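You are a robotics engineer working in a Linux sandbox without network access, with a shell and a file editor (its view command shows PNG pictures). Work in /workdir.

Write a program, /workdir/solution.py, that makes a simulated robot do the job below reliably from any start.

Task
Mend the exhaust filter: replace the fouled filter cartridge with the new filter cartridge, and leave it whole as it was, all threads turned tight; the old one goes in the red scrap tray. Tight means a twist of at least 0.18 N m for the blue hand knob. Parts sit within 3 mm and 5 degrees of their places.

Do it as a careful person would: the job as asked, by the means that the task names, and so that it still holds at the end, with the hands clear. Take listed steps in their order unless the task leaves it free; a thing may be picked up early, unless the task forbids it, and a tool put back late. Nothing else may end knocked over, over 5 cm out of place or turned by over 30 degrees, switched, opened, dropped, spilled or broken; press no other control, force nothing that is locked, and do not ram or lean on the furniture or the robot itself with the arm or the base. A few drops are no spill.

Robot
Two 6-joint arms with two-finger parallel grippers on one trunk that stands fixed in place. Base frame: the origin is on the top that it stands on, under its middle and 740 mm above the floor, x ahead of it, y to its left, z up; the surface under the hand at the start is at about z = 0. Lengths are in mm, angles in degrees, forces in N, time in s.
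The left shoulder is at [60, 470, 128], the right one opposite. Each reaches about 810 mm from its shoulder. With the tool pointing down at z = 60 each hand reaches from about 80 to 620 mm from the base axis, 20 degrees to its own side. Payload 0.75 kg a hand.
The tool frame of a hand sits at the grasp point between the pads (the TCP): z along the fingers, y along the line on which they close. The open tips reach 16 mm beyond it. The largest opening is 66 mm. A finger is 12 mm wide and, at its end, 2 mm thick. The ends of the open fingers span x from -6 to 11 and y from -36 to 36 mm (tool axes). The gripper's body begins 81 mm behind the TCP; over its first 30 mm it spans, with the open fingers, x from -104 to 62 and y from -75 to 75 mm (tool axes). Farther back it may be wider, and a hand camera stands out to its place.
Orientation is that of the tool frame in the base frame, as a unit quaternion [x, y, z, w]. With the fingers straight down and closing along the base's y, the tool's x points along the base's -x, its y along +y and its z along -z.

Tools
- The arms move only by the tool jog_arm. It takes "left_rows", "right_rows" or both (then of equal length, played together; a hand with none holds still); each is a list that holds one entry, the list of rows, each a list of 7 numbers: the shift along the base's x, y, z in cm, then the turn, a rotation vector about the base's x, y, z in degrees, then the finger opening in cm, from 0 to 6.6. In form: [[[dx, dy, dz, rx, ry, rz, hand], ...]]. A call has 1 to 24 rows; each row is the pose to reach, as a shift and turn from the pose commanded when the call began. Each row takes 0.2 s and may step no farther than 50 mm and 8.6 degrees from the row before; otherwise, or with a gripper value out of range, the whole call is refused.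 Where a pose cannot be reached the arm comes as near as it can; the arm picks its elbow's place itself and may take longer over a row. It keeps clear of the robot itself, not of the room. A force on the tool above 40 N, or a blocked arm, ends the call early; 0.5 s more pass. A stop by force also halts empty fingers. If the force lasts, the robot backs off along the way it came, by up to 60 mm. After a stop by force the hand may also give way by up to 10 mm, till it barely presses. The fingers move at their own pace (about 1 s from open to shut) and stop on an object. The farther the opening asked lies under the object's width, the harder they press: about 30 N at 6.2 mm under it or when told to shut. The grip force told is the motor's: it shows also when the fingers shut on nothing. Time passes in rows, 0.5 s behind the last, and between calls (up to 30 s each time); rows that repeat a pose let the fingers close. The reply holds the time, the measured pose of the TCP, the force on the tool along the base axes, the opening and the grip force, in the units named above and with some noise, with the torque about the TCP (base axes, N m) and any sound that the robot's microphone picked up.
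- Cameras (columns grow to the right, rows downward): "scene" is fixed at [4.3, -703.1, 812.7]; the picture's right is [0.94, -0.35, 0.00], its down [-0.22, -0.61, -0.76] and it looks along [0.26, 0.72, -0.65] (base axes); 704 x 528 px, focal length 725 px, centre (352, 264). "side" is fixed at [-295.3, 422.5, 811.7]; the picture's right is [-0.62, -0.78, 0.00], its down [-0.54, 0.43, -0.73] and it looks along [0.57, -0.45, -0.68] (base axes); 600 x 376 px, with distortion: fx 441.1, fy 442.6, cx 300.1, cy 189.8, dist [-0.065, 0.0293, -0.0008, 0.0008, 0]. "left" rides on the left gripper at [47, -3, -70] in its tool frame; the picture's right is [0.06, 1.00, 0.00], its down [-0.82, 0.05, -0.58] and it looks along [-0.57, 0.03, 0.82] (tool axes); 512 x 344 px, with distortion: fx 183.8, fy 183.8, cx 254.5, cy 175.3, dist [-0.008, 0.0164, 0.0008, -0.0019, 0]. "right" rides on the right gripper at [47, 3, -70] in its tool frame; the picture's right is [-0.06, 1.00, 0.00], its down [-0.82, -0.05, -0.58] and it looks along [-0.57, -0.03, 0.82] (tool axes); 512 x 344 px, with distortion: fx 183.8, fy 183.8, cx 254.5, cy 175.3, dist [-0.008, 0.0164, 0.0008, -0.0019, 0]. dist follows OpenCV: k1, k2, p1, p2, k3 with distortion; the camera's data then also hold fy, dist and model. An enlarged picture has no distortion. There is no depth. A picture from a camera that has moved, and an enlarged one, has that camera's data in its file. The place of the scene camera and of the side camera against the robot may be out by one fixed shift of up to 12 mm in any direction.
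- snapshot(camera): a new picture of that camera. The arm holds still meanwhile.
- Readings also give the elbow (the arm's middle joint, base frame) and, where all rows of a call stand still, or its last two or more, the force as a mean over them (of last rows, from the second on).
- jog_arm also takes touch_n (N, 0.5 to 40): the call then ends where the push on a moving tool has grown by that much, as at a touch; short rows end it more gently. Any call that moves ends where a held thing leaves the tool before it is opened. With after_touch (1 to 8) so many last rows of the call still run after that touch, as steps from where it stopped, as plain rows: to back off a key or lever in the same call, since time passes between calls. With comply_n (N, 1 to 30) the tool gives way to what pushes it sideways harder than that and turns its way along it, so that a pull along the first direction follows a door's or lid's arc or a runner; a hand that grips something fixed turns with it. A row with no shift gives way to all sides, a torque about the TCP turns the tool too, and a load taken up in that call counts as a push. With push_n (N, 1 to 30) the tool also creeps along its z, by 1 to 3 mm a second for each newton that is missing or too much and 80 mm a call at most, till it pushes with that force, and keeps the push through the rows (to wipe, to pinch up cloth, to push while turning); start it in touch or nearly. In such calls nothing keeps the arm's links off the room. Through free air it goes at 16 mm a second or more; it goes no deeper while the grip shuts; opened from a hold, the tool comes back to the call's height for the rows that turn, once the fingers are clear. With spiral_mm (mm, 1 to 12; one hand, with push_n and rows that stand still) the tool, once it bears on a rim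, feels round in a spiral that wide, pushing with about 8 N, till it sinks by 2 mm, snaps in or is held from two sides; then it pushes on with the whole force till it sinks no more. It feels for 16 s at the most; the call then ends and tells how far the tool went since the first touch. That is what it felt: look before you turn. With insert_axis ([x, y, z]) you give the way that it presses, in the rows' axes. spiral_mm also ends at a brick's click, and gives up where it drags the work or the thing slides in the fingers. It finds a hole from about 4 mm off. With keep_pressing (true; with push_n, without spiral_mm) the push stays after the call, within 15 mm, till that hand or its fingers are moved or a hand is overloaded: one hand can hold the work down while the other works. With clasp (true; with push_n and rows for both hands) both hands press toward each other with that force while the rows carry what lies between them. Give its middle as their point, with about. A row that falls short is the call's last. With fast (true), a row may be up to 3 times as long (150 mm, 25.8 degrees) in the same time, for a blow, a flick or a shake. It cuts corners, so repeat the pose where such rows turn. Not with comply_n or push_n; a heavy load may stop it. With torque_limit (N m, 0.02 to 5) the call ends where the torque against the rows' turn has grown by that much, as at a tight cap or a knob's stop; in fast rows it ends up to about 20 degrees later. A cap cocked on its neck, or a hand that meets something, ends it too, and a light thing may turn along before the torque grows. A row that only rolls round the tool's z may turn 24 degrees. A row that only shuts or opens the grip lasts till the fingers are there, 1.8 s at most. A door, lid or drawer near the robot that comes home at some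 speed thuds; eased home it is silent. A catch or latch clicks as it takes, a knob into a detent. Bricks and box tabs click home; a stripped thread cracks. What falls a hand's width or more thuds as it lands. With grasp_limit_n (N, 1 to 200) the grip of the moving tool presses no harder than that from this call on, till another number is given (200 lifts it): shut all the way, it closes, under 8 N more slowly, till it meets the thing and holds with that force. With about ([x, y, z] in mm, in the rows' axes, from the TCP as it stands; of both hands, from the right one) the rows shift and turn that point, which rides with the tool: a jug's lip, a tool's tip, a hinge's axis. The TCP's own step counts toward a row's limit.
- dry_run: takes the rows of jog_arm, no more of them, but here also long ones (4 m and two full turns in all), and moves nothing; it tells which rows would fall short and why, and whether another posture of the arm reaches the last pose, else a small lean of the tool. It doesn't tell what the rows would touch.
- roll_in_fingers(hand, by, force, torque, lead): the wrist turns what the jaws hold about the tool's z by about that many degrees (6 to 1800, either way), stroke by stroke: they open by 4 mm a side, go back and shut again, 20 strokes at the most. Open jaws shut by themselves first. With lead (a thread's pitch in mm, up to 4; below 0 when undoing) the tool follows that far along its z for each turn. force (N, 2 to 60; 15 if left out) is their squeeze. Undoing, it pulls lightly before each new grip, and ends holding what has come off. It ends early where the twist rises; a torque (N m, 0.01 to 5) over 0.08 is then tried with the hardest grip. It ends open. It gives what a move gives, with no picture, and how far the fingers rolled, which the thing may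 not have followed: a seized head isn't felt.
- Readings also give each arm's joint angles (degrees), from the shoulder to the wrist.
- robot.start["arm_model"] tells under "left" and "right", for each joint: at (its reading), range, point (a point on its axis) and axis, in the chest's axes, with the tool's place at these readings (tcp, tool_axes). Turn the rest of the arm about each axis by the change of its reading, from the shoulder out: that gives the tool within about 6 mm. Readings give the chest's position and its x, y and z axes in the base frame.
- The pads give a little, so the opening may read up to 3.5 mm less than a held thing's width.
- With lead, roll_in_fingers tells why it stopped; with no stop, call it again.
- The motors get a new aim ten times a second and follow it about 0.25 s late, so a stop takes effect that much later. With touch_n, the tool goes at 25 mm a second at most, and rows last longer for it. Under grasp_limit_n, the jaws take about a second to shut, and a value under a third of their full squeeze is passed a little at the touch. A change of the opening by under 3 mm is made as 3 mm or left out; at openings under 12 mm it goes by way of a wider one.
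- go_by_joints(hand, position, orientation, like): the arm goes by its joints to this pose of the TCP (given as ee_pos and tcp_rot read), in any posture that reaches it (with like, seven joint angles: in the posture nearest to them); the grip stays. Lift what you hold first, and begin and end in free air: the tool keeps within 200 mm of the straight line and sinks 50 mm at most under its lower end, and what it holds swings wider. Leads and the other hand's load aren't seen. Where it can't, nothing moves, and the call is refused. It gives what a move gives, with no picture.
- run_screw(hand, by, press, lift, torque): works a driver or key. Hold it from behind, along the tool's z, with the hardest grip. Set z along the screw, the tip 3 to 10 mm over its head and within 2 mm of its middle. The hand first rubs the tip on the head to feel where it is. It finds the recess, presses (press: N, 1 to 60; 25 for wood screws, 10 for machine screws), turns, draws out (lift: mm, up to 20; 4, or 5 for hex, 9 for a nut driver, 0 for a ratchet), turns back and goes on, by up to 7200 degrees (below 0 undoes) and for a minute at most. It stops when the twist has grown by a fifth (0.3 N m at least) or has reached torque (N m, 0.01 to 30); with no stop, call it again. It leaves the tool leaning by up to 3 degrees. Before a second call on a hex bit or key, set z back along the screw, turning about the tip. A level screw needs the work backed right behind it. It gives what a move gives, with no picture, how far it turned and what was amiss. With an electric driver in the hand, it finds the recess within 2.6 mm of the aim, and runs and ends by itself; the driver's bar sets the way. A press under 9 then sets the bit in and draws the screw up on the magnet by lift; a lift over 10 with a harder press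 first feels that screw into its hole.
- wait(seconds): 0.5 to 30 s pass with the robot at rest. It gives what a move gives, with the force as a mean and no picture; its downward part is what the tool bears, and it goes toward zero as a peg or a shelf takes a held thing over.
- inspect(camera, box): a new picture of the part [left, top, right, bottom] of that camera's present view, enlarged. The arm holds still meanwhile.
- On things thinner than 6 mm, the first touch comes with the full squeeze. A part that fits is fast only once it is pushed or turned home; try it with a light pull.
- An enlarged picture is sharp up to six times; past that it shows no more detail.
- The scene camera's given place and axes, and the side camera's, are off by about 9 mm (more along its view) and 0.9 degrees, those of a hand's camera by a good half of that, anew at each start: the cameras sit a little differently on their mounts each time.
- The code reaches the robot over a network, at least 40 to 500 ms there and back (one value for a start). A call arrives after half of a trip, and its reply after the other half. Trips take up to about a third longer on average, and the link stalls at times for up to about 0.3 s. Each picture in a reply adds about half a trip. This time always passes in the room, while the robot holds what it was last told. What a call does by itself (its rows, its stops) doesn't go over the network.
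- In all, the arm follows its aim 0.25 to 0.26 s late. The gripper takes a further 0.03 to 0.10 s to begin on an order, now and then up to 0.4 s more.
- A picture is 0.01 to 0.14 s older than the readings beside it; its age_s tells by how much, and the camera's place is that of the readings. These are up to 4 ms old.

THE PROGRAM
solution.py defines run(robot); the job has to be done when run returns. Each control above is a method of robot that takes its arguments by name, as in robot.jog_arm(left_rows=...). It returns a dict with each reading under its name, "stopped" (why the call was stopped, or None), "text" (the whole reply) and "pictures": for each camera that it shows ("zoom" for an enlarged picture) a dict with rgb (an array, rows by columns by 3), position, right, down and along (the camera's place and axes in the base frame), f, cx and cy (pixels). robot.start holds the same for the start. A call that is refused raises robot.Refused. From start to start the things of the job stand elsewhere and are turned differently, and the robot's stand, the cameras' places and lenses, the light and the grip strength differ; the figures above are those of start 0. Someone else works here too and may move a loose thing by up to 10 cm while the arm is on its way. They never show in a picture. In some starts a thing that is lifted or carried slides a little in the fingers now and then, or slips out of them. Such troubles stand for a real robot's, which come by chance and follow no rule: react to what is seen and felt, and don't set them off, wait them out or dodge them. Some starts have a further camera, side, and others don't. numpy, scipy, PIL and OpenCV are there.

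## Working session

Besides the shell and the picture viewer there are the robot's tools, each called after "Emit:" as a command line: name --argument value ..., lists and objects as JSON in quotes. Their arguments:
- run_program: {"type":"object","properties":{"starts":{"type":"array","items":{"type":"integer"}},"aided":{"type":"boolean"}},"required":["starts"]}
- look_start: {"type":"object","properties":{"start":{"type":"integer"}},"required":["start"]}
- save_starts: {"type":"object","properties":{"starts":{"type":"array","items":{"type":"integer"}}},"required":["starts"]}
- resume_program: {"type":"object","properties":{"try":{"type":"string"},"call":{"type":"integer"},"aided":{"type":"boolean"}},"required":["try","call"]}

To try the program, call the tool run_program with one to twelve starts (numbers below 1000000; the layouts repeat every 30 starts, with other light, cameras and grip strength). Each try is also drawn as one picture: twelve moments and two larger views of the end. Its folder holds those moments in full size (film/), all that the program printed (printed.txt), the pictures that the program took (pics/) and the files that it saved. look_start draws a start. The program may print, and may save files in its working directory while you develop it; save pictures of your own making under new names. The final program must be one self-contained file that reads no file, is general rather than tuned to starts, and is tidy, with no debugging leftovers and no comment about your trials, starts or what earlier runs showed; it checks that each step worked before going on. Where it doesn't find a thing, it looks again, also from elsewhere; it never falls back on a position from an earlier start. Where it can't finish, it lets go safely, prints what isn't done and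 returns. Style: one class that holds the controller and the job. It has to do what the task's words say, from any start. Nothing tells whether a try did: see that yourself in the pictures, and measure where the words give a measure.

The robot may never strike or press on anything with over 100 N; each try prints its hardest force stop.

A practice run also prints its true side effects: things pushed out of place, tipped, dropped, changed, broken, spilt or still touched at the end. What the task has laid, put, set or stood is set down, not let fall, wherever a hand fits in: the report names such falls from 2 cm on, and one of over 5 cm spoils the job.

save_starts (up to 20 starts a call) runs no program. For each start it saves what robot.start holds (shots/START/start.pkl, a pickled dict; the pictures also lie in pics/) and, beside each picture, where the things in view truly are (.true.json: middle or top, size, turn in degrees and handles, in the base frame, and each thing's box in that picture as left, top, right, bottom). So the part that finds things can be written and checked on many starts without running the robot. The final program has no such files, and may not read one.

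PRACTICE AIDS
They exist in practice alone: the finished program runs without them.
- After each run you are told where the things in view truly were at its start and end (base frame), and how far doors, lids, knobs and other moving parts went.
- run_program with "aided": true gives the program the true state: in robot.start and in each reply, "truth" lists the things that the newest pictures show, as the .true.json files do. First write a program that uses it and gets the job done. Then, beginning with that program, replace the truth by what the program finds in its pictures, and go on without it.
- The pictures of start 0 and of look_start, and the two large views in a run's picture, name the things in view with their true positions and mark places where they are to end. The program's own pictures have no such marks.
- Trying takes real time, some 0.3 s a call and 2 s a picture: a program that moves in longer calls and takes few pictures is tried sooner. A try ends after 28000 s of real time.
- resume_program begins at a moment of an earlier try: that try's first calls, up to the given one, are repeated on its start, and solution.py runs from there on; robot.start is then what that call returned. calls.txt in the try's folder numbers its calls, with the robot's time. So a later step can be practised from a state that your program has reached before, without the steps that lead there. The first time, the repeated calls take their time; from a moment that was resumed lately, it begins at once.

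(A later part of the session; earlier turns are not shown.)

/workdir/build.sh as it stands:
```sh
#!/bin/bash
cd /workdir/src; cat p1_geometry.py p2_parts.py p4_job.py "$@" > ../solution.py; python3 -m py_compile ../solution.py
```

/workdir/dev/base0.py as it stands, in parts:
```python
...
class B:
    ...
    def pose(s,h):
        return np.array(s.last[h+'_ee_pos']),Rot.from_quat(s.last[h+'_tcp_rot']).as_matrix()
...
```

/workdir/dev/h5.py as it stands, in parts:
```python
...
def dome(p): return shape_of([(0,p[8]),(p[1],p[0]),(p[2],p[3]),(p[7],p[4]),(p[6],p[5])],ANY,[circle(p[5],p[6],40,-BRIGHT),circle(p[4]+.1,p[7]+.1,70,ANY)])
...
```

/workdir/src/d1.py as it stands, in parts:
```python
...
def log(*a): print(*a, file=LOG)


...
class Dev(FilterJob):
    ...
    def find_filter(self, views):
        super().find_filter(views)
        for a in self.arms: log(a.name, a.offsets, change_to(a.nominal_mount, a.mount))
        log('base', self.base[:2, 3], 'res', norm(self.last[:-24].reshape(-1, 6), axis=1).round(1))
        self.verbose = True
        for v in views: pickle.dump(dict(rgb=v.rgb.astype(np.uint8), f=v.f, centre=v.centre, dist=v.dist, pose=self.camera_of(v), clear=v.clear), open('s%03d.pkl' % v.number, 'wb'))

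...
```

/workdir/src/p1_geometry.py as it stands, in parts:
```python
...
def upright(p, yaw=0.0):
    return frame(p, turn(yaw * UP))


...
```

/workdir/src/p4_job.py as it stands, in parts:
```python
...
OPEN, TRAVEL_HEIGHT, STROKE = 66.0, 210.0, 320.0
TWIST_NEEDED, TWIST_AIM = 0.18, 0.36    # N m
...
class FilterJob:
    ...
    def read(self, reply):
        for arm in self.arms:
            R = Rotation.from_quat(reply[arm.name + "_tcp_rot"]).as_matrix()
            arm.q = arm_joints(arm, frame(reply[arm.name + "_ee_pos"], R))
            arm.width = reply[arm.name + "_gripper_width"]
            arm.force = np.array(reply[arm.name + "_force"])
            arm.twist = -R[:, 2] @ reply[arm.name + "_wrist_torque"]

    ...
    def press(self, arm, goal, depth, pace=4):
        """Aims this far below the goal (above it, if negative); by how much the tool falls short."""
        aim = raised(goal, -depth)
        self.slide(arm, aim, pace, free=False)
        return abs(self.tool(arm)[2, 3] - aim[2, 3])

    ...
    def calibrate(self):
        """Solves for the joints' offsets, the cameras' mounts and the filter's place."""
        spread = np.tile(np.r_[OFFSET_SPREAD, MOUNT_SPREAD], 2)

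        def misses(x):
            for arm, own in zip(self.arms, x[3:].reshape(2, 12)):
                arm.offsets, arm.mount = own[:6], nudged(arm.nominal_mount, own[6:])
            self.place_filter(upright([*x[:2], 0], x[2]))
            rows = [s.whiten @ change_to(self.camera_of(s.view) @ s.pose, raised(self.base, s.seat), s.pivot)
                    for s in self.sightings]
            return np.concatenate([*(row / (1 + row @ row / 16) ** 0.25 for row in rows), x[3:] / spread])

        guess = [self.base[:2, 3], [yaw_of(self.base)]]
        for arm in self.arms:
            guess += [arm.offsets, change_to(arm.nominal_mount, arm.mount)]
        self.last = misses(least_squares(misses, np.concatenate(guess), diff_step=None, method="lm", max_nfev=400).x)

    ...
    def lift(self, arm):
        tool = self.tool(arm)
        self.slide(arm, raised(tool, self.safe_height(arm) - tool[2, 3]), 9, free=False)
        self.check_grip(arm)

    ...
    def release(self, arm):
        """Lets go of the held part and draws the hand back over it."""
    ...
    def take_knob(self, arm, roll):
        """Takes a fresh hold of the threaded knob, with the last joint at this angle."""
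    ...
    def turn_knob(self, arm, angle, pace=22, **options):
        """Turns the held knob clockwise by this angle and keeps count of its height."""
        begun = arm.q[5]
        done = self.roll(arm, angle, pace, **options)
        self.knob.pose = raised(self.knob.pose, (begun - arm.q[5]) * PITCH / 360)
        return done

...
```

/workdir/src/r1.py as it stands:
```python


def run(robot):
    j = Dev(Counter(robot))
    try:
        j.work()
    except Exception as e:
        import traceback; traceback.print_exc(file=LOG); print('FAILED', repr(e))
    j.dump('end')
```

```bash
cd /workdir; sed -n 380,740p src/p4_job.py
```

```text
                views = [self.look(arm)]
            for guess in [g for g in guesses(views, part.shape, self.hiders(part)) if self.has_room(part, g)][:2]:
                arm = self.nearest_arm(guess[:3, 3])
                self.travel(arm, self.watch_pose(arm, guess[:3, 3]))
                part.pose = guess
                part.pose = self.sight(arm, part, span=16)
                if part.pose is not None:
                    return
        raise RuntimeError(f"the {part.name} was not found")

    # -------------------------------------------------------------- planning

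    def obstacles(self, but):
        """The clearance field of everything but this part."""
        heights = self.clutter.copy()
        local = np.abs(put(inv(self.base), TABLE))
        columns = [*((distances_from(arm.shoulder) < 100, 330) for arm in self.arms),
                   (distances_from(np.zeros(3)) < 45, 330), (distances_from(self.tray) < 90, 36),
                   ((local[..., 0] < 34) & (local[..., 1] < 63), 42), (distances_from(self.base[:3, 3]) < 30, RIM),
                   (distances_from(self.base[:3, 3]) < 5, ROD_TIP)]
        for part in self.parts:
            if part is not but and part.pose is not None:
                corners = surround(part.shape, part.pose, 0)
                middle = put(part.pose, part.shape.middle)
                columns.append((distances_from(middle) < norm((corners - middle)[:, :2], axis=1).max(),
                                corners[:, 2].max()))
        for cells, height in columns:
            heights[cells] = np.maximum(heights[cells], height)
        return clearance_field(heights)

    def tool_cost(self, arm, part, tool, field):
        """How awkward it is to bring the hand down to this pose; infinite if it can't be done."""
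        top = max(TRAVEL_HEIGHT, ROD_TIP + 16 + part.hold) - tool[2, 3]
        reach = min(reach_margin(arm, tool), reach_margin(arm, raised(tool, top)))
        room = clearance(field, put(tool, hand_points(OPEN))) if field is not None else np.inf
        if reach < 0 or room < 7:
            return np.inf
        facing = np.degrees(np.arctan2(tool[1, 1], -tool[0, 1])) - 90
        return max(0, 12 - reach) + max(0, 30 - room) + abs(wrap(facing)) / 25

    def on_rod(self, pose):
        return norm((pose - self.base)[:2, 3]) < 8

    def best_pose(self, arm, part, grip, place, field):
        """The cost and the pose of the held part at the turn about its axis that suits the arm best."""
        field = None if self.on_rod(place) else field
        if part is self.knob and self.on_rod(place):
            pose = upright(place[:3, 3], yaw_of(self.knob_tool(arm, place, -STROKE / 2) @ grip))
            return self.tool_cost(arm, part, pose @ inv(grip), None), pose
        poses = [place @ upright((0, 0, 0), yaw) for yaw in range(0, 360, 15)]
        costs = [self.tool_cost(arm, part, pose @ inv(grip), field) for pose in poses]
        if part is self.dome and self.on_rod(place):
            costs = np.add(costs, 30 * (np.arange(len(poses)) > 0))
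        return min(costs), poses[int(np.argmin(costs))]

    def plan_pick(self, part, place):
        """The arm and the tool pose with which to take the part, so that it can go to the place."""
        field = self.obstacles(part)
        point = put(part.pose, part.hold * UP)
        plans = []
        for tilt in (0, 8, 16, 24, 32, 40) if part is not self.knob else (0,):
            for arm in self.arms:
                tools = [pointing(point, yaw, tilt) for yaw in range(-180, 180, 15)]
                costs = [self.tool_cost(arm, part, T, None if self.on_rod(part.pose) else field) for T in tools]
                for i in np.argsort(costs)[:4 if part is self.dome else 1]:
                    if np.isfinite(costs[i]):
                        grip = inv(tools[i]) @ part.pose
                        onward = self.best_pose(arm, part, grip, place, field)[0] if place is not None else 0
                        plans.append((tilt + costs[i] + onward, arm, tools[i]))
            if plans and min(plan[0] for plan in plans) < tilt + 8:
                break
        cost, arm, tool = min(plans, key=lambda plan: plan[0], default=(np.inf, None, None))
        if not np.isfinite(cost):
            raise RuntimeError(f"no hand can take the {part.name} where it is")
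        return arm, tool

    def free_place(self, arm, part):
        """A place on bare table near the filter where the held part can stand and be taken again."""
        field = self.obstacles(part)
        room = np.minimum(ndimage.distance_transform_edt(self.bare) * CELL, field[..., 0])
        cost = distances_from(self.base[:3, 3]) + 4 * np.maximum(0, 100 - room) + \
            np.maximum(0, distances_from(arm.shoulder) - 420) + np.maximum(0, 130 - TABLE[..., 0])
        cost[room < 45] = np.inf
        for _ in range(30):
            spot = TABLE[np.unravel_index(np.argmin(cost), cost.shape)]
            awkward, pose = self.best_pose(arm, part, arm.grip, upright(spot), field)
            if np.isfinite(cost.min()) and awkward < 15:
                return pose
            cost[distances_from(spot) < 25] = np.inf
        raise RuntimeError(f"there is no room to set the {part.name} down")

    # -------------------------------------------------------------- handling

    def pick(self, part, place):
        """Takes the part in a way that suits the place it will go to, and lifts it; gives the arm."""
        for _ in range(6):
            arm, tool = self.plan_pick(part, place)
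            above = part.shape.body[-1, 0] - part.hold + 16
            self.travel(arm, raised(tool, above + 45))
            for rise in (above + 10, 0):
                seen = self.sight(arm, part)
                if seen is None:
                    self.locate(part)
                    break
                part.pose = upright(seen[:3, 3], yaw_of(part.pose))
                tool = frame(put(part.pose, part.hold * UP), tool[:3, :3])
                self.settle(arm, raised(tool, rise), across=1.5, tries=3)
            else:
                if self.grasp(arm, part):
                    self.lift(arm)
                    return arm
        raise RuntimeError(f"the {part.name} could not be taken")

    def grasp(self, arm, part):
        self.set_fingers(arm, 0)
        if abs(arm.width - part.width) > 5:
            self.set_fingers(arm, OPEN)
            return False
        arm.held, arm.grip = part, inv(self.tool(arm)) @ part.pose
        return True

    def lift(self, arm):
        tool = self.tool(arm)
        self.slide(arm, raised(tool, self.safe_height(arm) - tool[2, 3]), 9, free=False)
        self.check_grip(arm)

    def check_grip(self, arm):
        """Sees how the held part sits in the fingers."""
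        part = arm.held
        seen = self.sight(arm, part, span=7) if arm.width > part.width - 8 else None
        if seen is None:
            raise LookupError(f"the {part.name} has slipped")
        arm.grip = inv(self.tool(arm)) @ seen @ upright((0, 0, 0), -yaw_of(inv(self.pose_of(part)) @ seen))

    def release(self, arm):
        """Lets go of the held part and draws the hand back over it."""
        part = arm.held
        self.ease(arm)
        part.pose = self.pose_of(part)
        self.set_fingers(arm, OPEN)
        arm.held = None
        self.slide(arm, raised(self.tool(arm), part.shape.body[-1, 0] - part.hold + 55))

    def set_down(self, arm, place):
        """Stands the held part at the place and lets go once it rests there; False if something is in the way."""
        part = arm.held
        self.travel(arm, raised(place, 50) @ inv(arm.grip))
        self.check_grip(arm)
        tool = place @ inv(arm.grip)
        self.settle(arm, raised(tool, 45), across=4, along=4, tries=2)
        blocked = self.press(arm, tool, -8, pace=7) > 10
        if blocked or not any(self.press(arm, tool, depth) > 4 for depth in (2, 6, 10, 14)):
            self.lift(arm)
            return False
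        self.release(arm)
        part.pose = upright([*part.pose[:2, 3], place[2, 3]], yaw_of(part.pose))
        if self.sight(arm, part) is None:
            raise LookupError(f"the {part.name} is not where it was put")
        return True

    def set_aside(self, arm):
        for _ in range(4):
            place = self.free_place(arm, arm.held)
            if self.set_down(arm, place):
                return
            self.bare &= distances_from(place[:3, 3]) > 50
        raise RuntimeError(f"the {arm.held.name} could not be set down")

    def scrap(self, arm):
        """Stands the held part in the middle of the scrap tray."""
        part = arm.held
        for _ in range(4):
            self.find_tray()
            place = self.best_pose(arm, part, arm.grip, upright(self.tray + 4 * UP), self.obstacles(part))[1]
            if self.set_down(arm, place):
                break
        else:
            raise RuntimeError(f"the {part.name} could not be set down in the tray")
        self.find_tray()
        if norm(part.pose[:2, 3] - self.tray[:2]) > 55:
            raise LookupError(f"the {part.name} is not in the tray")

    def seat_of(self, part):
        return raised(self.base, part.seat)

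    def sight_base(self, arm):
        """How the filter's base lies as this arm sees it from where it is now."""
        view = self.look(arm, surround(BASE, self.base, 10))
        seen = match(view, BASE, [self.base], 6, (2, 2, 2, 0.5, 0.5, 1), self.hiders(None))
        return seen.pose if seen.support > 0.5 else self.base

    def line_up(self, arm):
        """Holds the part just over the rod; gives the pose at which it would be seated."""
        part = arm.held
        seat = self.best_pose(arm, part, arm.grip, self.seat_of(part), None)[1]
        over = raised(seat, ROD_TIP + 12 - part.seat) @ inv(arm.grip)
        aside = max((frame(over[:3, 1] * step) @ over for step in (-45, 45)), key=lambda T: reach_margin(arm, T))
        self.travel(arm, aside)
        seat = self.sight_base(arm) @ inv(self.base) @ seat
        self.slide(arm, over)
        self.check_grip(arm)
        self.settle(arm, raised(seat, ROD_TIP + 7 - part.seat) @ inv(arm.grip), arm.grip[:3, 3], 1.0, 3)
        return seat

    def thread(self, arm):
        """Lowers the held cartridge or dome over the rod onto its seat."""
        part = arm.held
        seat = self.line_up(arm)
        length = part.shape.body[-1, 0]
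        before = raised(seat, ROD_TIP - length + 13 - part.seat)
        self.slide(arm, before @ inv(arm.grip), 6, free=False)
        for shift in SHIFTS:
            self.check_grip(arm)
            self.settle(arm, frame([*shift, 0]) @ before @ inv(arm.grip), put(arm.grip, length * UP), 0.7, 3)
            self.press(arm, frame([*shift, 0]) @ seat @ inv(arm.grip), 0.01 if part is self.dome else -16)
            if self.pose_of(part)[2, 3] < ROD_TIP - length - 3:
                self.press(arm, seat @ inv(arm.grip), 5)
                self.check_grip(arm)
                if self.pose_of(part)[2, 3] < part.seat + 2.8:
                    self.release(arm)
                    part.pose = seat
                    return
            self.slide(arm, before @ inv(arm.grip), 6, free=False)
        raise RuntimeError(f"the {part.name} would not go onto the rod")

    # -------------------------------------------------------------- the knob

    def knob_tool(self, arm, pose, roll):
        """The tool pose that holds the knob at its pose, at this angle of the last joint."""
        q = arm_joints(arm, pointing(put(pose, self.knob.hold * UP)))
        return arm_pose(arm, [*q[:5], roll])

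    def comes_off(self, arm):
        """Pulls lightly at the held knob; True if it is seen to rise with the hand."""
        tool = self.tool(arm)
        for pull in (8, 13, 18):
            self.press(arm, tool, -pull)
            rise = self.tool(arm)[2, 3] - tool[2, 3]
            if rise > 5 or arm.force[2] < -13:
                break
        if rise > 2:
            self.check_grip(arm)
            if self.pose_of(self.knob)[2, 3] > THREAD_TOP + 1.8:
                return True
        self.ease(arm)
        return False

    def take_knob(self, arm, roll):
        """Takes a fresh hold of the threaded knob, with the last joint at this angle."""
        if arm.held:
            self.set_fingers(arm, 48)
            arm.held = None
            self.roll(arm, roll - arm.q[5] - arm.offsets[5])
        self.settle(arm, self.knob_tool(arm, self.knob.pose, roll), across=1.2, along=2, tries=4)
        if not self.grasp(arm, self.knob):
            raise LookupError("the knob is not on the rod")

    def turn_knob(self, arm, angle, pace=22, **options):
        """Turns the held knob clockwise by this angle and keeps count of its height."""
        begun = arm.q[5]
        done = self.roll(arm, angle, pace, **options)
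        self.knob.pose = raised(self.knob.pose, (begun - arm.q[5]) * PITCH / 360)
        return done

    def unscrew(self):
        """Turns the knob off the rod and lifts it; gives the arm."""
        arm = self.nearest_arm(self.base[:3, 3])
        self.travel(arm, raised(self.knob_tool(arm, self.knob.pose, STROKE / 2), 40))
        for _ in range(16):
            self.take_knob(arm, STROKE / 2)
            self.turn_knob(arm, -STROKE)
            if self.knob.pose[2, 3] > KNOB_SEAT + 2 and self.comes_off(arm):
                self.thread_length = self.knob.pose[2, 3] - KNOB_SEAT
                self.lift(arm)
                return arm
        raise RuntimeError("the knob would not come off")

    def start_thread(self, arm):
        """Sets the held knob on the rod and turns it till the thread holds it."""
        for shift in SHIFTS:
            seat = frame([*shift, 0]) @ self.line_up(arm)
            tool = raised(seat, THREAD_TOP - KNOB_SEAT) @ inv(arm.grip)
            self.settle(arm, raised(tool, 8), arm.grip[:3, 3], 0.7, 2)
            self.press(arm, tool, 5)
            self.roll(arm, STROKE, 15)
            self.ease(arm)
            if not self.comes_off(arm):
                self.knob.pose = raised(self.base, KNOB_SEAT + self.thread_length - PITCH * STROKE / 360)
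                return
        raise RuntimeError("the knob's thread would not take")

    def screw(self, arm):
        """Starts the held knob on the rod, runs it down and tightens it."""
        self.start_thread(arm)
        while self.knob.pose[2, 3] > KNOB_SEAT + 2.2 * PITCH:
            self.take_knob(arm, -STROKE / 2)
            self.turn_knob(arm, STROKE)
        self.tighten(arm)

    def tighten(self, arm):
        """Turns the knob slowly till the twist, less what it took running free, is well over the need."""
        running = []
        for _ in range(8):
            self.take_knob(arm, -STROKE / 2)
            while arm.q[5] < 80 and self.turn_knob(arm, 80, 4, torque_limit=0.12):
                running.append(arm.twist)
                if arm.twist > 0.2:
                    break
            else:
                if arm.q[5] >= 80 + 60:
                    continue
            free = min(np.median(running), 0.1) if running else 0.1
            self.ease(arm)
            twists = []
            while arm.q[5] < 165 and len(twists) < 16 and max(twists, default=0) < TWIST_AIM:
                self.turn_knob(arm, 3, 3)
                twists.append(arm.twist - free)
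            if max(twists, default=0) > TWIST_NEEDED + 0.08:
                self.release(arm)
                return
        raise RuntimeError("the knob would not come tight")

    # -------------------------------------------------------------- the job

    def recover(self, part):
        """After a slip: frees the hand and finds the part again."""
        for arm in self.arms:
            if arm.held is part:
                part.pose = self.pose_of(part)
                self.set_fingers(arm, OPEN)
                arm.held = None
        self.locate(part)

    def bring(self, part, place, finish, take=None):
        """Takes the part and has finish put it down; after a slip it is found and taken again."""
        for _ in range(4):
            try:
                return finish(take() if take else self.pick(part, place))
            except LookupError:
                self.recover(part)
                take = None
        raise RuntimeError(f"the {part.name} kept slipping")

    def work(self):
        self.wake()
        self.survey()
        self.bring(self.knob, None, self.set_aside, self.unscrew)
        self.bring(self.dome, None, self.set_aside)
        self.bring(self.old, upright(self.tray), self.scrap)
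        for part, finish in ((self.new, self.thread), (self.dome, self.thread), (self.knob, self.screw)):
            self.bring(part, self.seat_of(part), finish)
        for arm in self.arms:
            self.rest(arm)
```

View /workdir/start0/pics/000_scene.png

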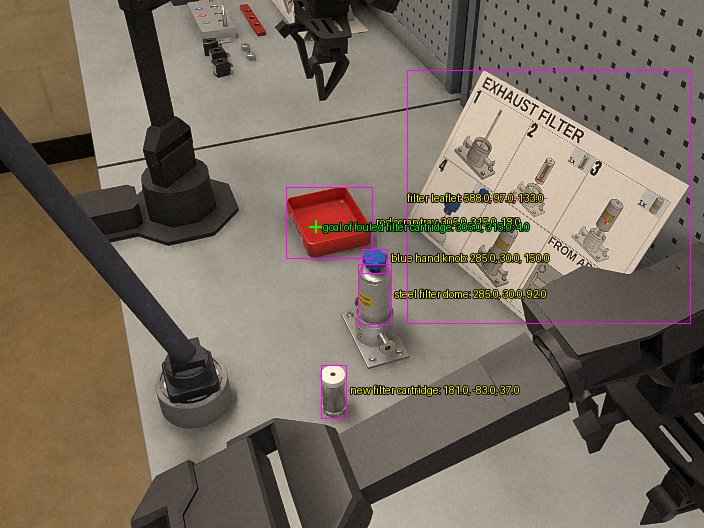

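```bash
cd /workdir; python3 - <<'E'
import re
s=open('src/p4_job.py').read()
a=s.index('    def tighten(self, arm):'); b=s.index('    # -------------------------------------------------------------- the job\n\n    def recover')
s=s[:a]+'''    def run_down(self, arm, running):
        """Turns the held knob slowly for one stroke and notes the twists; True once it bears on the dome."""
        while arm.q[5] < 100:
            if not self.turn_knob(arm, 60, 4, torque_limit=0.12) or running and arm.twist > np.median(running) + 0.15:
                return True
            running.append(arm.twist)
        return False

    def tighten(self, arm):
        """Turns the knob till the twist, less what it took running free, is well over the need."""
        running = []
        for _ in range(8):
            self.take_knob(arm, -STROKE / 2)
            if not self.run_down(arm, running):
                continue
            free, twist = np.median(running or [0.1]), 0.0
            for _ in range(16):
                if twist < TWIST_AIM and arm.q[5] < 165:
                    self.turn_knob(arm, 3, 3)
                    twist = max(twist, arm.twist - free)
            if twist > TWIST_NEEDED + 0.08:
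                self.release(arm)
                return
        raise RuntimeError("the knob would not come tight")

'''+s[b:]
s=s.replace('self.last = misses(least_squares(misses, np.concatenate(guess), diff_step=None, method="lm", max_nfev=400).x)','misses(least_squares(misses, np.concatenate(guess), method="lm", max_nfev=400).x)')
open('src/p4_job.py','w').write(s)
s=open('src/d1.py').read()
s=s.replace("log('base', self.base[:2, 3], 'res', norm(self.last[:-24].reshape(-1, 6), axis=1).round(1))","log('base', self.base[:2, 3], 'sightings', len(self.sightings))")
open('src/d1.py','w').write(s)
E
./build.sh d1.py r1.py && echo ok
```

```text
ok
```

Emit:
run_program --starts '[0,1,2,7]'

```text
start 0: the program ran to its end; ended at 636 s after 313 calls; force stops 0; side effects: none; picture: runs/020_start0/film.png
truly, at the start (base frame, mm): new filter cartridge middle [181.0, -83.0, 37.0], turned 89.0 degrees; steel filter dome middle [285.0, 30.0, 92.0], turned -90.0 degrees; blue hand knob middle [285.0, 30.0, 150.0], turned -90.0 degrees; scrap top [305.0, 315.0, 4.0], turned -90.0 degrees; red scrap tray middle [305.0, 315.0, 18.0], turned -90.0 degrees; filter leaflet middle [588.0, 97.0, 133.0], turned -77.0 degrees
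truly, at the end (base frame, mm): new filter cartridge middle [285.0, 30.0, 83.0], turned 134.0 degrees; steel filter dome middle [284.0, 30.0, 92.0], turned -88.0 degrees; blue hand knob middle [285.0, 30.0, 150.0], turned -36.0 degrees; fouled filter cartridge middle [301.0, 319.0, 41.0], turned -93.0 degrees; scrap top [305.0, 315.0, 4.0], turned -90.0 degrees; red scrap tray middle [305.0, 315.0, 18.0], turned -90.0 degrees

start 1: the program ran to its end; ended at 638 s after 330 calls; force stops 0; side effects: none; picture: runs/020_start1/film.png
truly, at the start (base frame, mm): new filter cartridge middle [55.0, -68.0, 37.0], turned 166.0 degrees; steel filter dome middle [235.0, -20.0, 92.0], turned -90.0 degrees; blue hand knob middle [235.0, -20.0, 150.0], turned -90.0 degrees; scrap top [255.0, 265.0, 4.0], turned -90.0 degrees; filter leaflet middle [419.0, -165.0, 133.0], turned -87.0 degrees; red scrap tray middle [255.0, 265.0, 18.0], turned -90.0 degrees
truly, at the end (base frame, mm): new filter cartridge middle [235.0, -20.0, 83.0], turned 30.0 degrees; steel filter dome middle [235.0, -20.0, 92.0], turned -90.0 degrees; blue hand knob middle [235.0, -20.0, 150.0], turned 155.0 degrees; fouled filter cartridge middle [255.0, 268.0, 41.0], turned -44.0 degrees; scrap top [255.0, 265.0, 4.0], turned -90.0 degrees; red scrap tray middle [255.0, 265.0, 18.0], turned -90.0 degrees; filter leaflet middle [419.0, -165.0, 133.0], turned -87.0 degrees

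start 2: the program ran to its end; ended at 683 s after 298 calls; force stops 0; side effects: none; picture: runs/020_start2/film.png
truly, at the start (base frame, mm): new filter cartridge middle [279.0, -26.0, 37.0], turned -93.0 degrees; steel filter dome middle [285.0, -120.0, 92.0], turned -90.0 degrees; blue hand knob middle [285.0, -120.0, 150.0], turned -90.0 degrees; scrap top [305.0, 165.0, 4.0], turned -90.0 degrees; red scrap tray middle [305.0, 165.0, 18.0], turned -90.0 degrees; filter leaflet middle [588.0, -50.0, 133.0], turned -110.0 degrees
truly, at the end (base frame, mm): new filter cartridge middle [285.0, -120.0, 83.0], turned 175.0 degrees; steel filter dome middle [286.0, -120.0, 92.0], turned -90.0 degrees; blue hand knob middle [285.0, -120.0, 150.0], turned -42.0 degrees; fouled filter cartridge middle [312.0, 165.0, 41.0], turned -45.0 degrees; scrap top [305.0, 165.0, 4.0], turned -90.0 degrees; red scrap tray middle [305.0, 165.0, 18.0], turned -90.0 degrees

start 7: the program ran to its end; ended at 423 s after 193 calls; force stops 0; side effects: wf fouled is still touched; picture: runs/020_start7/film.png
truly, at the start (base frame, mm): new filter cartridge middle [246.0, 5.0, 37.0], turned -133.0 degrees; steel filter dome middle [185.0, -20.0, 92.0], turned -90.0 degrees; blue hand knob middle [185.0, -20.0, 150.0], turned -90.0 degrees; scrap top [205.0, 265.0, 4.0], turned -90.0 degrees; red scrap tray middle [205.0, 265.0, 18.0], turned -90.0 degrees; filter leaflet middle [513.0, -25.0, 133.0], turned -90.0 degrees
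truly, at the end (base frame, mm): new filter cartridge middle [246.0, 5.0, 37.0], turned -133.0 degrees; steel filter dome middle [267.0, -190.0, 46.0], turned -84.0 degrees; blue hand knob middle [151.0, -192.0, 13.0], turned 111.0 degrees; fouled filter cartridge middle [203.0, 270.0, 238.0], turned -76.0 degrees; scrap top [205.0, 264.0, 4.0], turned -90.0 degrees; red scrap tray middle [205.0, 264.0, 18.0], turned -90.0 degrees; filter leaflet middle [513.0, -25.0, 133.0], turned -90.0 degrees
FAILED RuntimeError('the fouled cartridge could not be set down in the tray')
```

```bash
cd /workdir; ./L 020_start0 | grep -v "^  v[0-9]\|settle True" | tail -150
```

```text
left [ 0.3  -0.84  0.75  0.33  2.64  0.61] [-3.57  6.26  5.79  0.06 -0.02 -0.12]
right [ 1.01 -1.08  1.21  1.2  -1.75  0.07] [-0.34  1.    1.12  0.   -0.08 -0.08]
base [277.   32.6] sightings 16
  tray [295.06 321.56   0.  ]
LOCATE  call 32 t 100 new cartridge
UNSCREW  call 35 t 136
  width 33.8
  width 34.0
  width 33.5
  press -8 short 7.9 [-0.08 -0.02  0.06] F [-1.3  3.5 -9.6] foot [276.65  33.11 140.32]
  press -13 short 12.7 [-0.16 -0.01  0.26] F [ -0.7   1.3 -23.5] foot [276.66  33.16 140.52]
  width 34.3
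  press -8 short 7.9 [ 0.12 -0.11  0.09] F [ -2.8   6.  -12.2] foot [276.69  32.92 141.45]
  press -13 short 12.7 [-0.08 -0.    0.28] F [ -0.5   1.2 -25. ] foot [276.49  33.02 141.65]
  width 33.5
  press -8 short 7.9 [ 0.02 -0.    0.06] F [ -2.5   4.4 -14.3] foot [276.49  33.02 142.19]
  width 34.6
  press -8 short 7.8 [ 0.01 -0.01  0.21] F [-3.5  6.3 -7.2] foot [276.7   33.33 142.97]
  press -13 short 12.3 [-0.28 -0.11  0.73] F [ -2.6   1.4 -25.4] foot [276.37  33.26 143.49]
  width 33.8
  press -8 short 2.4 [-0.67 -0.99  5.59] F [-2.1  4.8 -3.7] foot [275.78  32.14 149.29]
SET_ASIDE  call 97 t 257 left
  press -8 short 0.6 [0.78 1.92 7.4 ] F [ 0.6 -0.6  2.8] foot [136.78  90.03   7.4 ]
  press 2 short 1.6 [ 0.88  1.48 -0.36] F [-0.5  4.4 11.3] foot [136.9   89.55  -0.37]
  press 6 short 5.4 [ 1.38 -0.22 -0.56] F [-1.   4.2 17.9] foot [137.44  87.65  -0.55]
PICK  call 108 t 276 dome
  plan dome left [277.   32.6 110. ] tilt 0 yaw -0
  settle False 4 [-0.4  0.7  2.7  0.1  0.1] z 112
  width 46.7
SET_ASIDE  call 122 t 298 left
  press -8 short 3.8 [-1.76  3.24  4.24] F [ 0.5 -0.7 -0.6] foot [194.05 163.57   4.23]
  press 2 short 1.5 [ 0.39  0.63 -0.46] F [-2.4  6.6  8.3] foot [196.75 160.7   -0.45]
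  press 6 short 4.5 [ 0.33  0.51 -1.46] F [-0.9  2.9 21. ] foot [196.96 159.37  -1.42]
PICK  call 133 t 316 fouled cartridge
  plan fouled cartridge left [277.   32.6 106. ] tilt 0 yaw -0
  width 30.8
SCRAP  call 143 t 333 left
  tray [292. 320.   0.]
  press -8 short 1.1 [0.01 0.09 6.87] F [ 0.1 -0.9  2.6] foot [291.91 320.13  10.87]
  press 2 short 1.7 [-0.49  0.36 -0.28] F [-5.2  2.8 18.7] foot [291.41 320.4    3.72]
  press 6 short 5.3 [ 0.5  -0.26 -0.68] F [-5.   2.8 24.6] foot [292.88 319.42   3.32]
  tray [293.99 320.21   0.  ]
PICK  call 159 t 358 new cartridge
  plan new cartridge right [175.99 -84.11  58.5 ] tilt 16 yaw -0
  settle False 4 [ 0.7  3.2  3.8 -0.3  0. ] z 60
  width 30.8
THREAD  call 172 t 382 right
  press -16 short 0.1 [-0.39  0.58 16.14] F [1.6 4.5 1.6] foot [276.44  34.27  62.88]
  press 5 short 5.5 [0.63 0.44 0.49] F [-0.2  0.7 11.6] foot [277.89  34.45  47.23]
PICK  call 187 t 405 dome
  plan dome left [197.22 159.34  64.  ] tilt 0 yaw -0
  width 46.7
THREAD  call 201 t 431 left
  press 0 short 5.4 [ 0.71 -0.75  5.39] F [ 0.   0.3 11.3] foot [278.12  31.57  51.64]
  press 5 short 10.1 [ 0.48 -0.25  5.1 ] F [-2.7  6.4 10.3] foot [277.89  31.56  51.36]
  press 0 short 1.5 [0.25 0.43 1.45] F [ 0.3 -1.5  0.1] foot [277.26  33.35  47.69]
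  press 5 short 5.6 [0.33 0.03 0.56] F [ 0.7 -1.7 11.8] foot [277.48  32.45  46.81]
PICK  call 226 t 465 knob
  plan knob left [137.53  87.75  22.  ] tilt 0 yaw 45
  width 34.3
SCREW  call 239 t 486 left
  press 5 short 9.3 [-1.07  1.54  4.26] F [ 1.  -2.2 16. ] foot [275.84  33.42 148.09]
  press -8 short 7.9 [-0.1  -0.03  0.08] F [ -0.6   1.7 -19.2] foot [277.63  34.06 142.5 ]
  settle False 5 [0.3 0.9 3.1 0.  0.2] z 165
  width 34.6
  width 33.5
  width 34.3
  settle False 5 [-0.3 -0.3 -0.9 -0.2 -0.2] z 163
  width 34.3
TIGHTEN  call 285 t 567 left
  width 34.3
  turn 60 q -101 twist 0.06 z 139.61
  turn 60 q -41 twist 0.03 z 139.44
  turn 60 q 19 twist -0.01 z 139.28
  turn 60 q 79 twist 0.00 z 139.11
  turn 60 q 139 twist 0.02 z 138.94
  width 34.3
  turn 60 q -101 twist 0.06 z 138.78
  turn 60 q -41 twist 0.05 z 138.61
  turn 60 q 19 twist 0.09 z 138.44
  turn 60 q 79 twist 0.02 z 138.28
   STOP 621: stopped in row 13 (left hand): the torque grew by the amount asked; the commanded pose is now the measured one
  turn 60 q 126 twist -0.26 z 138.15
  turn 3 q 126 twist 0.28 z 138.15
  turn 3 q 128 twist 0.35 z 138.14
  turn 3 q 131 twist 0.40 z 138.13
```

```bash
cd /workdir; ./L 020_start7 | tail -75
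```

```text
  press -8 short 8.0 [0.   0.13 0.01] F [ -0.4  -7.4 -23.5] foot [179.55 -20.12 143.05]
  settle True 2 [ 0.5  0.4  0.  -0.1 -0.1] z 165
  width 33.7
  press -8 short 0.2 [-0.32  0.55  8.22] F [-0.4  1.5 -4.2] foot [178.63 -18.35 156.71]
  v14 KNOB sup 0.94 n 116 d [0.4 0.6 0.3] at [179.  -17.7 157. ] lean 1.1
  v15 KNOB sup 0.94 n 116 d [ 0.6 -0.3 -0. ] at [179.4 -16.1 188.7] lean 2.5
SET_ASIDE  call 89 t 238 right
  v16 KNOB sup 0.90 n 112 d [ 0.2 -0.1  0.3] at [ 145.9 -195.4   51.4] lean 0.9
  settle True 1 [-0.6 -3.8 -3.1  0.6  0.3] z 67
  press -8 short 2.6 [-0.02 -5.15  5.36] F [1.  0.7 0.8] foot [ 148.04 -197.28    5.36]
  press 2 short 0.7 [ 0.4  -3.12 -1.32] F [-1.8 -5.9  9.2] foot [ 148.43 -195.25   -1.32]
  press 6 short 4.9 [ 0.63 -1.53 -1.08] F [-2.2 -8.7 20.8] foot [ 148.7  -193.49   -1.08]
  v17 KNOB sup 0.96 n 119 d [ 0.6  0.3 -2.6] at [ 149.4 -193.    -2.6] lean 0.1
PICK  call 101 t 263 dome
  plan dome right [179.8  -20.15 110.  ] tilt 0 yaw -0
  v18 DOME sup 0.88 n 208 d [ 0.3 -0.3  0.8] at [180.5 -20.3  46.8] lean 0.6
  settle True 1 [-1.  -0.4 -2.2  0.2  0.1] z 165
  v19 DOME sup 0.73 n 179 d [-1.8 -0.5  0.9] at [178.3 -21.3  47.7] lean 0.8
  settle True 3 [-0.3 -0.7 -0.1  0.2  0.1] z 112
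  width 47.2
  v20 DOME sup 0.80 n 222 d [ 1.1  0.1 -0.3] at [179.9 -20.1 160.1] lean 0.3
SET_ASIDE  call 113 t 283 right
  v21 DOME sup 0.77 n 213 d [ 1.8 -0.2 -0.1] at [ 266.  -189.5   49.7] lean 0.2
  settle True 1 [-0.1 -2.4 -1.9 -0.1 -0. ] z 109
  press -8 short 3.0 [-2.57 -1.92  4.98] F [ 0.6  1.  -0.5] foot [ 261.   -190.57    4.97]
  press 2 short 2.1 [-3.26 -2.75  0.11] F [-2.2 -3.9 12.7] foot [ 260.48 -191.02    0.11]
  press 6 short 4.1 [-0.83  0.04 -1.9 ] F [-5.1 -6.1 13. ] foot [ 263.44 -187.74   -1.89]
  v22 DOME sup 0.63 n 174 d [-0.1  0.  -0.6] at [ 263.8 -187.9   -0.6] lean 0.6
PICK  call 124 t 301 fouled cartridge
  plan fouled cartridge left [179.8  -20.15 106.  ] tilt 0 yaw -0
  v23 CARTRIDGE sup 0.89 n 212 d [ 0.3 -0.3  1.6] at [180.2 -20.5  47.6] lean 0.2
  settle True 1 [-0.2  0.1 -1.   0.1 -0.3] z 148
  v24 CARTRIDGE sup 0.87 n 204 d [-0.3  0.3 -0.3] at [180.  -20.2  47.3] lean 0.2
  settle True 3 [ 0.7 -0.9 -0.1  0.   0.1] z 107
  width 30.7
  v25 CARTRIDGE sup 0.86 n 263 d [ 0.2 -0.5  0.6] at [180.5 -19.7 162.1] lean 0.7
SCRAP  call 138 t 326 left
  tray [196. 268.   0.]
  v27 CARTRIDGE sup 0.83 n 254 d [ 0.4 -0.3 -0.4] at [194.8 269.7  54.3] lean 0.4
  settle True 1 [-1.4  1.9 -2.  -0.1  0.1] z 109
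  press -8 short 3.1 [-2.    4.04  4.89] F [ 1.1 -0.5  1.6] foot [193.78 272.72   8.9 ]
  press 2 short 0.6 [-2.92  5.68 -1.38] F [-3.7  6.9 21.7] foot [192.53 274.24   2.63]
  press 6 short 1.8 [-0.8   3.12 -4.23] F [-5.1  8.4 19.6] foot [195.3  271.37  -0.23]
  press 10 short 3.3 [-2.1   3.54 -6.74] F [-5.4  8.2 26.1] foot [194.01 271.43  -2.74]
  press 14 short 3.9 [ -1.12   2.88 -10.13] F [-6.5 10.7 25.7] foot [194.9  270.9   -6.13]
  v28 CARTRIDGE sup 0.78 n 225 d [-1.6 -0.3  9.3] at [193.  271.9 170.5] lean 1.6
  tray [196. 268.   0.]
  v30 CARTRIDGE sup 0.83 n 251 d [-0.1 -0.1 -0.2] at [195.1 270.5  51. ] lean 1.2
  settle True 1 [-1.6  2.2 -0.5 -0.1  0.2] z 100
  press -8 short 2.2 [-2.1  2.   5.8] F [ 0.3 -0.9  2.9] foot [193.54 270.35   9.82]
  press 2 short 0.8 [-2.73  3.24 -1.16] F [-2.6  2.4 17.4] foot [193.06 271.63   2.85]
  press 6 short 3.9 [-2.17  2.51 -2.15] F [-6.7  9.7 27.1] foot [193.63 270.58   1.87]
  press 10 short 3.6 [-2.24  2.89 -6.43] F [-5.5  7.8 25.6] foot [193.7  270.78  -2.43]
  press 14 short 3.7 [ -1.25   2.78 -10.34] F [-6.3 10.1 22.3] foot [194.71 270.89  -6.34]
  v31 CARTRIDGE sup 0.87 n 254 d [-3.6 -0.1  9.2] at [191.1 270.  180.9] lean 0.5
  tray [196. 268.   0.]
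  v33 CARTRIDGE sup 0.82 n 248 d [-0.2  0.3 -0.7] at [194.3 270.   52.1] lean 0.3
  settle True 1 [-1.2  1.7 -1.1 -0.1  0.2] z 91
  press -8 short 1.8 [-1.35  2.85  6.2 ] F [ 0.4 -1.5  1.9] foot [194.48 271.2   10.22]
  press 2 short 1.1 [-2.21  4.16 -0.87] F [-4.3  6.7 20.9] foot [193.49 272.42   3.17]
  press 6 short 3.1 [-0.75  3.71 -2.94] F [-7.1  9.3 20.7] foot [195.05 271.99   1.09]
  press 10 short 2.8 [-0.51  3.81 -7.21] F [-3.2  6.2 23.7] foot [195.4  272.04  -3.2 ]
  press 14 short 2.8 [ -0.14   3.8  -11.22] F [-1.3  5.6 23.9] foot [195.97 271.68  -7.24]
  v34 CARTRIDGE sup 0.84 n 247 d [-2.6  0.4  6.7] at [194.5 271.7 188.5] lean 1.9
  tray [196. 268.   0.]
  v36 CARTRIDGE sup 0.87 n 262 d [ 0.7 -0.2 -0.2] at [196.1 271.3  51.5] lean 0.8
  settle True 1 [-1.1  1.  -1.3 -0.   0.2] z 84
  press -8 short 1.0 [-0.79  1.61  7.  ] F [ 1.1 -0.6  1.8] foot [195.09 269.84  11.03]
  press 2 short 1.1 [-1.8   2.46 -0.89] F [-1.7  2.2 16.6] foot [194.05 270.62   3.15]
  press 6 short 3.9 [-1.55  2.58 -2.11] F [-3.7  6.9 22.3] foot [194.38 270.59   1.91]
  press 10 short 3.8 [-0.83  2.57 -6.17] F [-1.7  6.3 23.2] foot [195.18 270.59  -2.17]
  press 14 short 3.8 [ -0.3    2.38 -10.22] F [-4.   7.8 30.3] foot [195.8  270.42  -6.25]
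  v37 CARTRIDGE sup 0.86 n 227 d [-1.8  0.1  9.4] at [194.7 270.3 198.8] lean 1.8
Traceback (most recent call last):
RuntimeError: the fouled cartridge could not be set down in the tray
```

View /workdir/runs/020_start0/film.png

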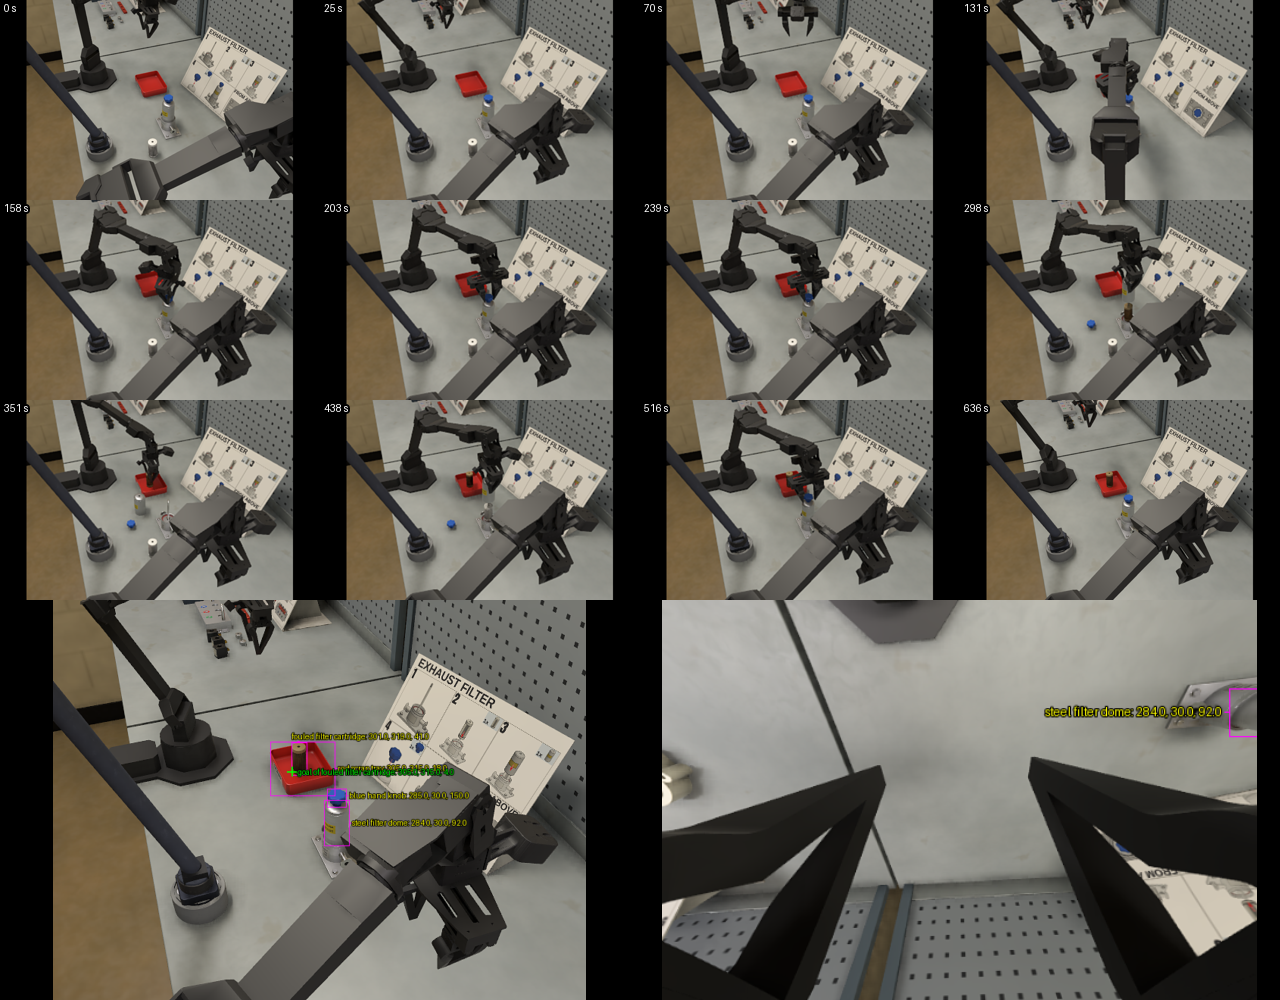

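```bash
cd /workdir; python3 - <<'E'
s=open('src/p4_job.py').read()
old=s[s.index("        blocked = self.press(arm, tool, -8, pace=7) > 10"):s.index("        self.release(arm)\n        part.pose = upright([*part.pose[:2, 3], place[2, 3]]")]
new='''        free = arm.force[2]
        if self.press(arm, tool, -10, pace=7) > 10 or arm.force[2] > free + 14:
            self.lift(arm)
            return False
        free = arm.force[2]
        for depth in (2, 6, 10):
            if self.press(arm, tool, depth) > 4 or arm.force[2] > free + 11:
                break
'''
s=s.replace(old,new)
open('src/p4_job.py','w').write(s)
E
./build.sh d1.py r1.py
```

```text
(no output)
```

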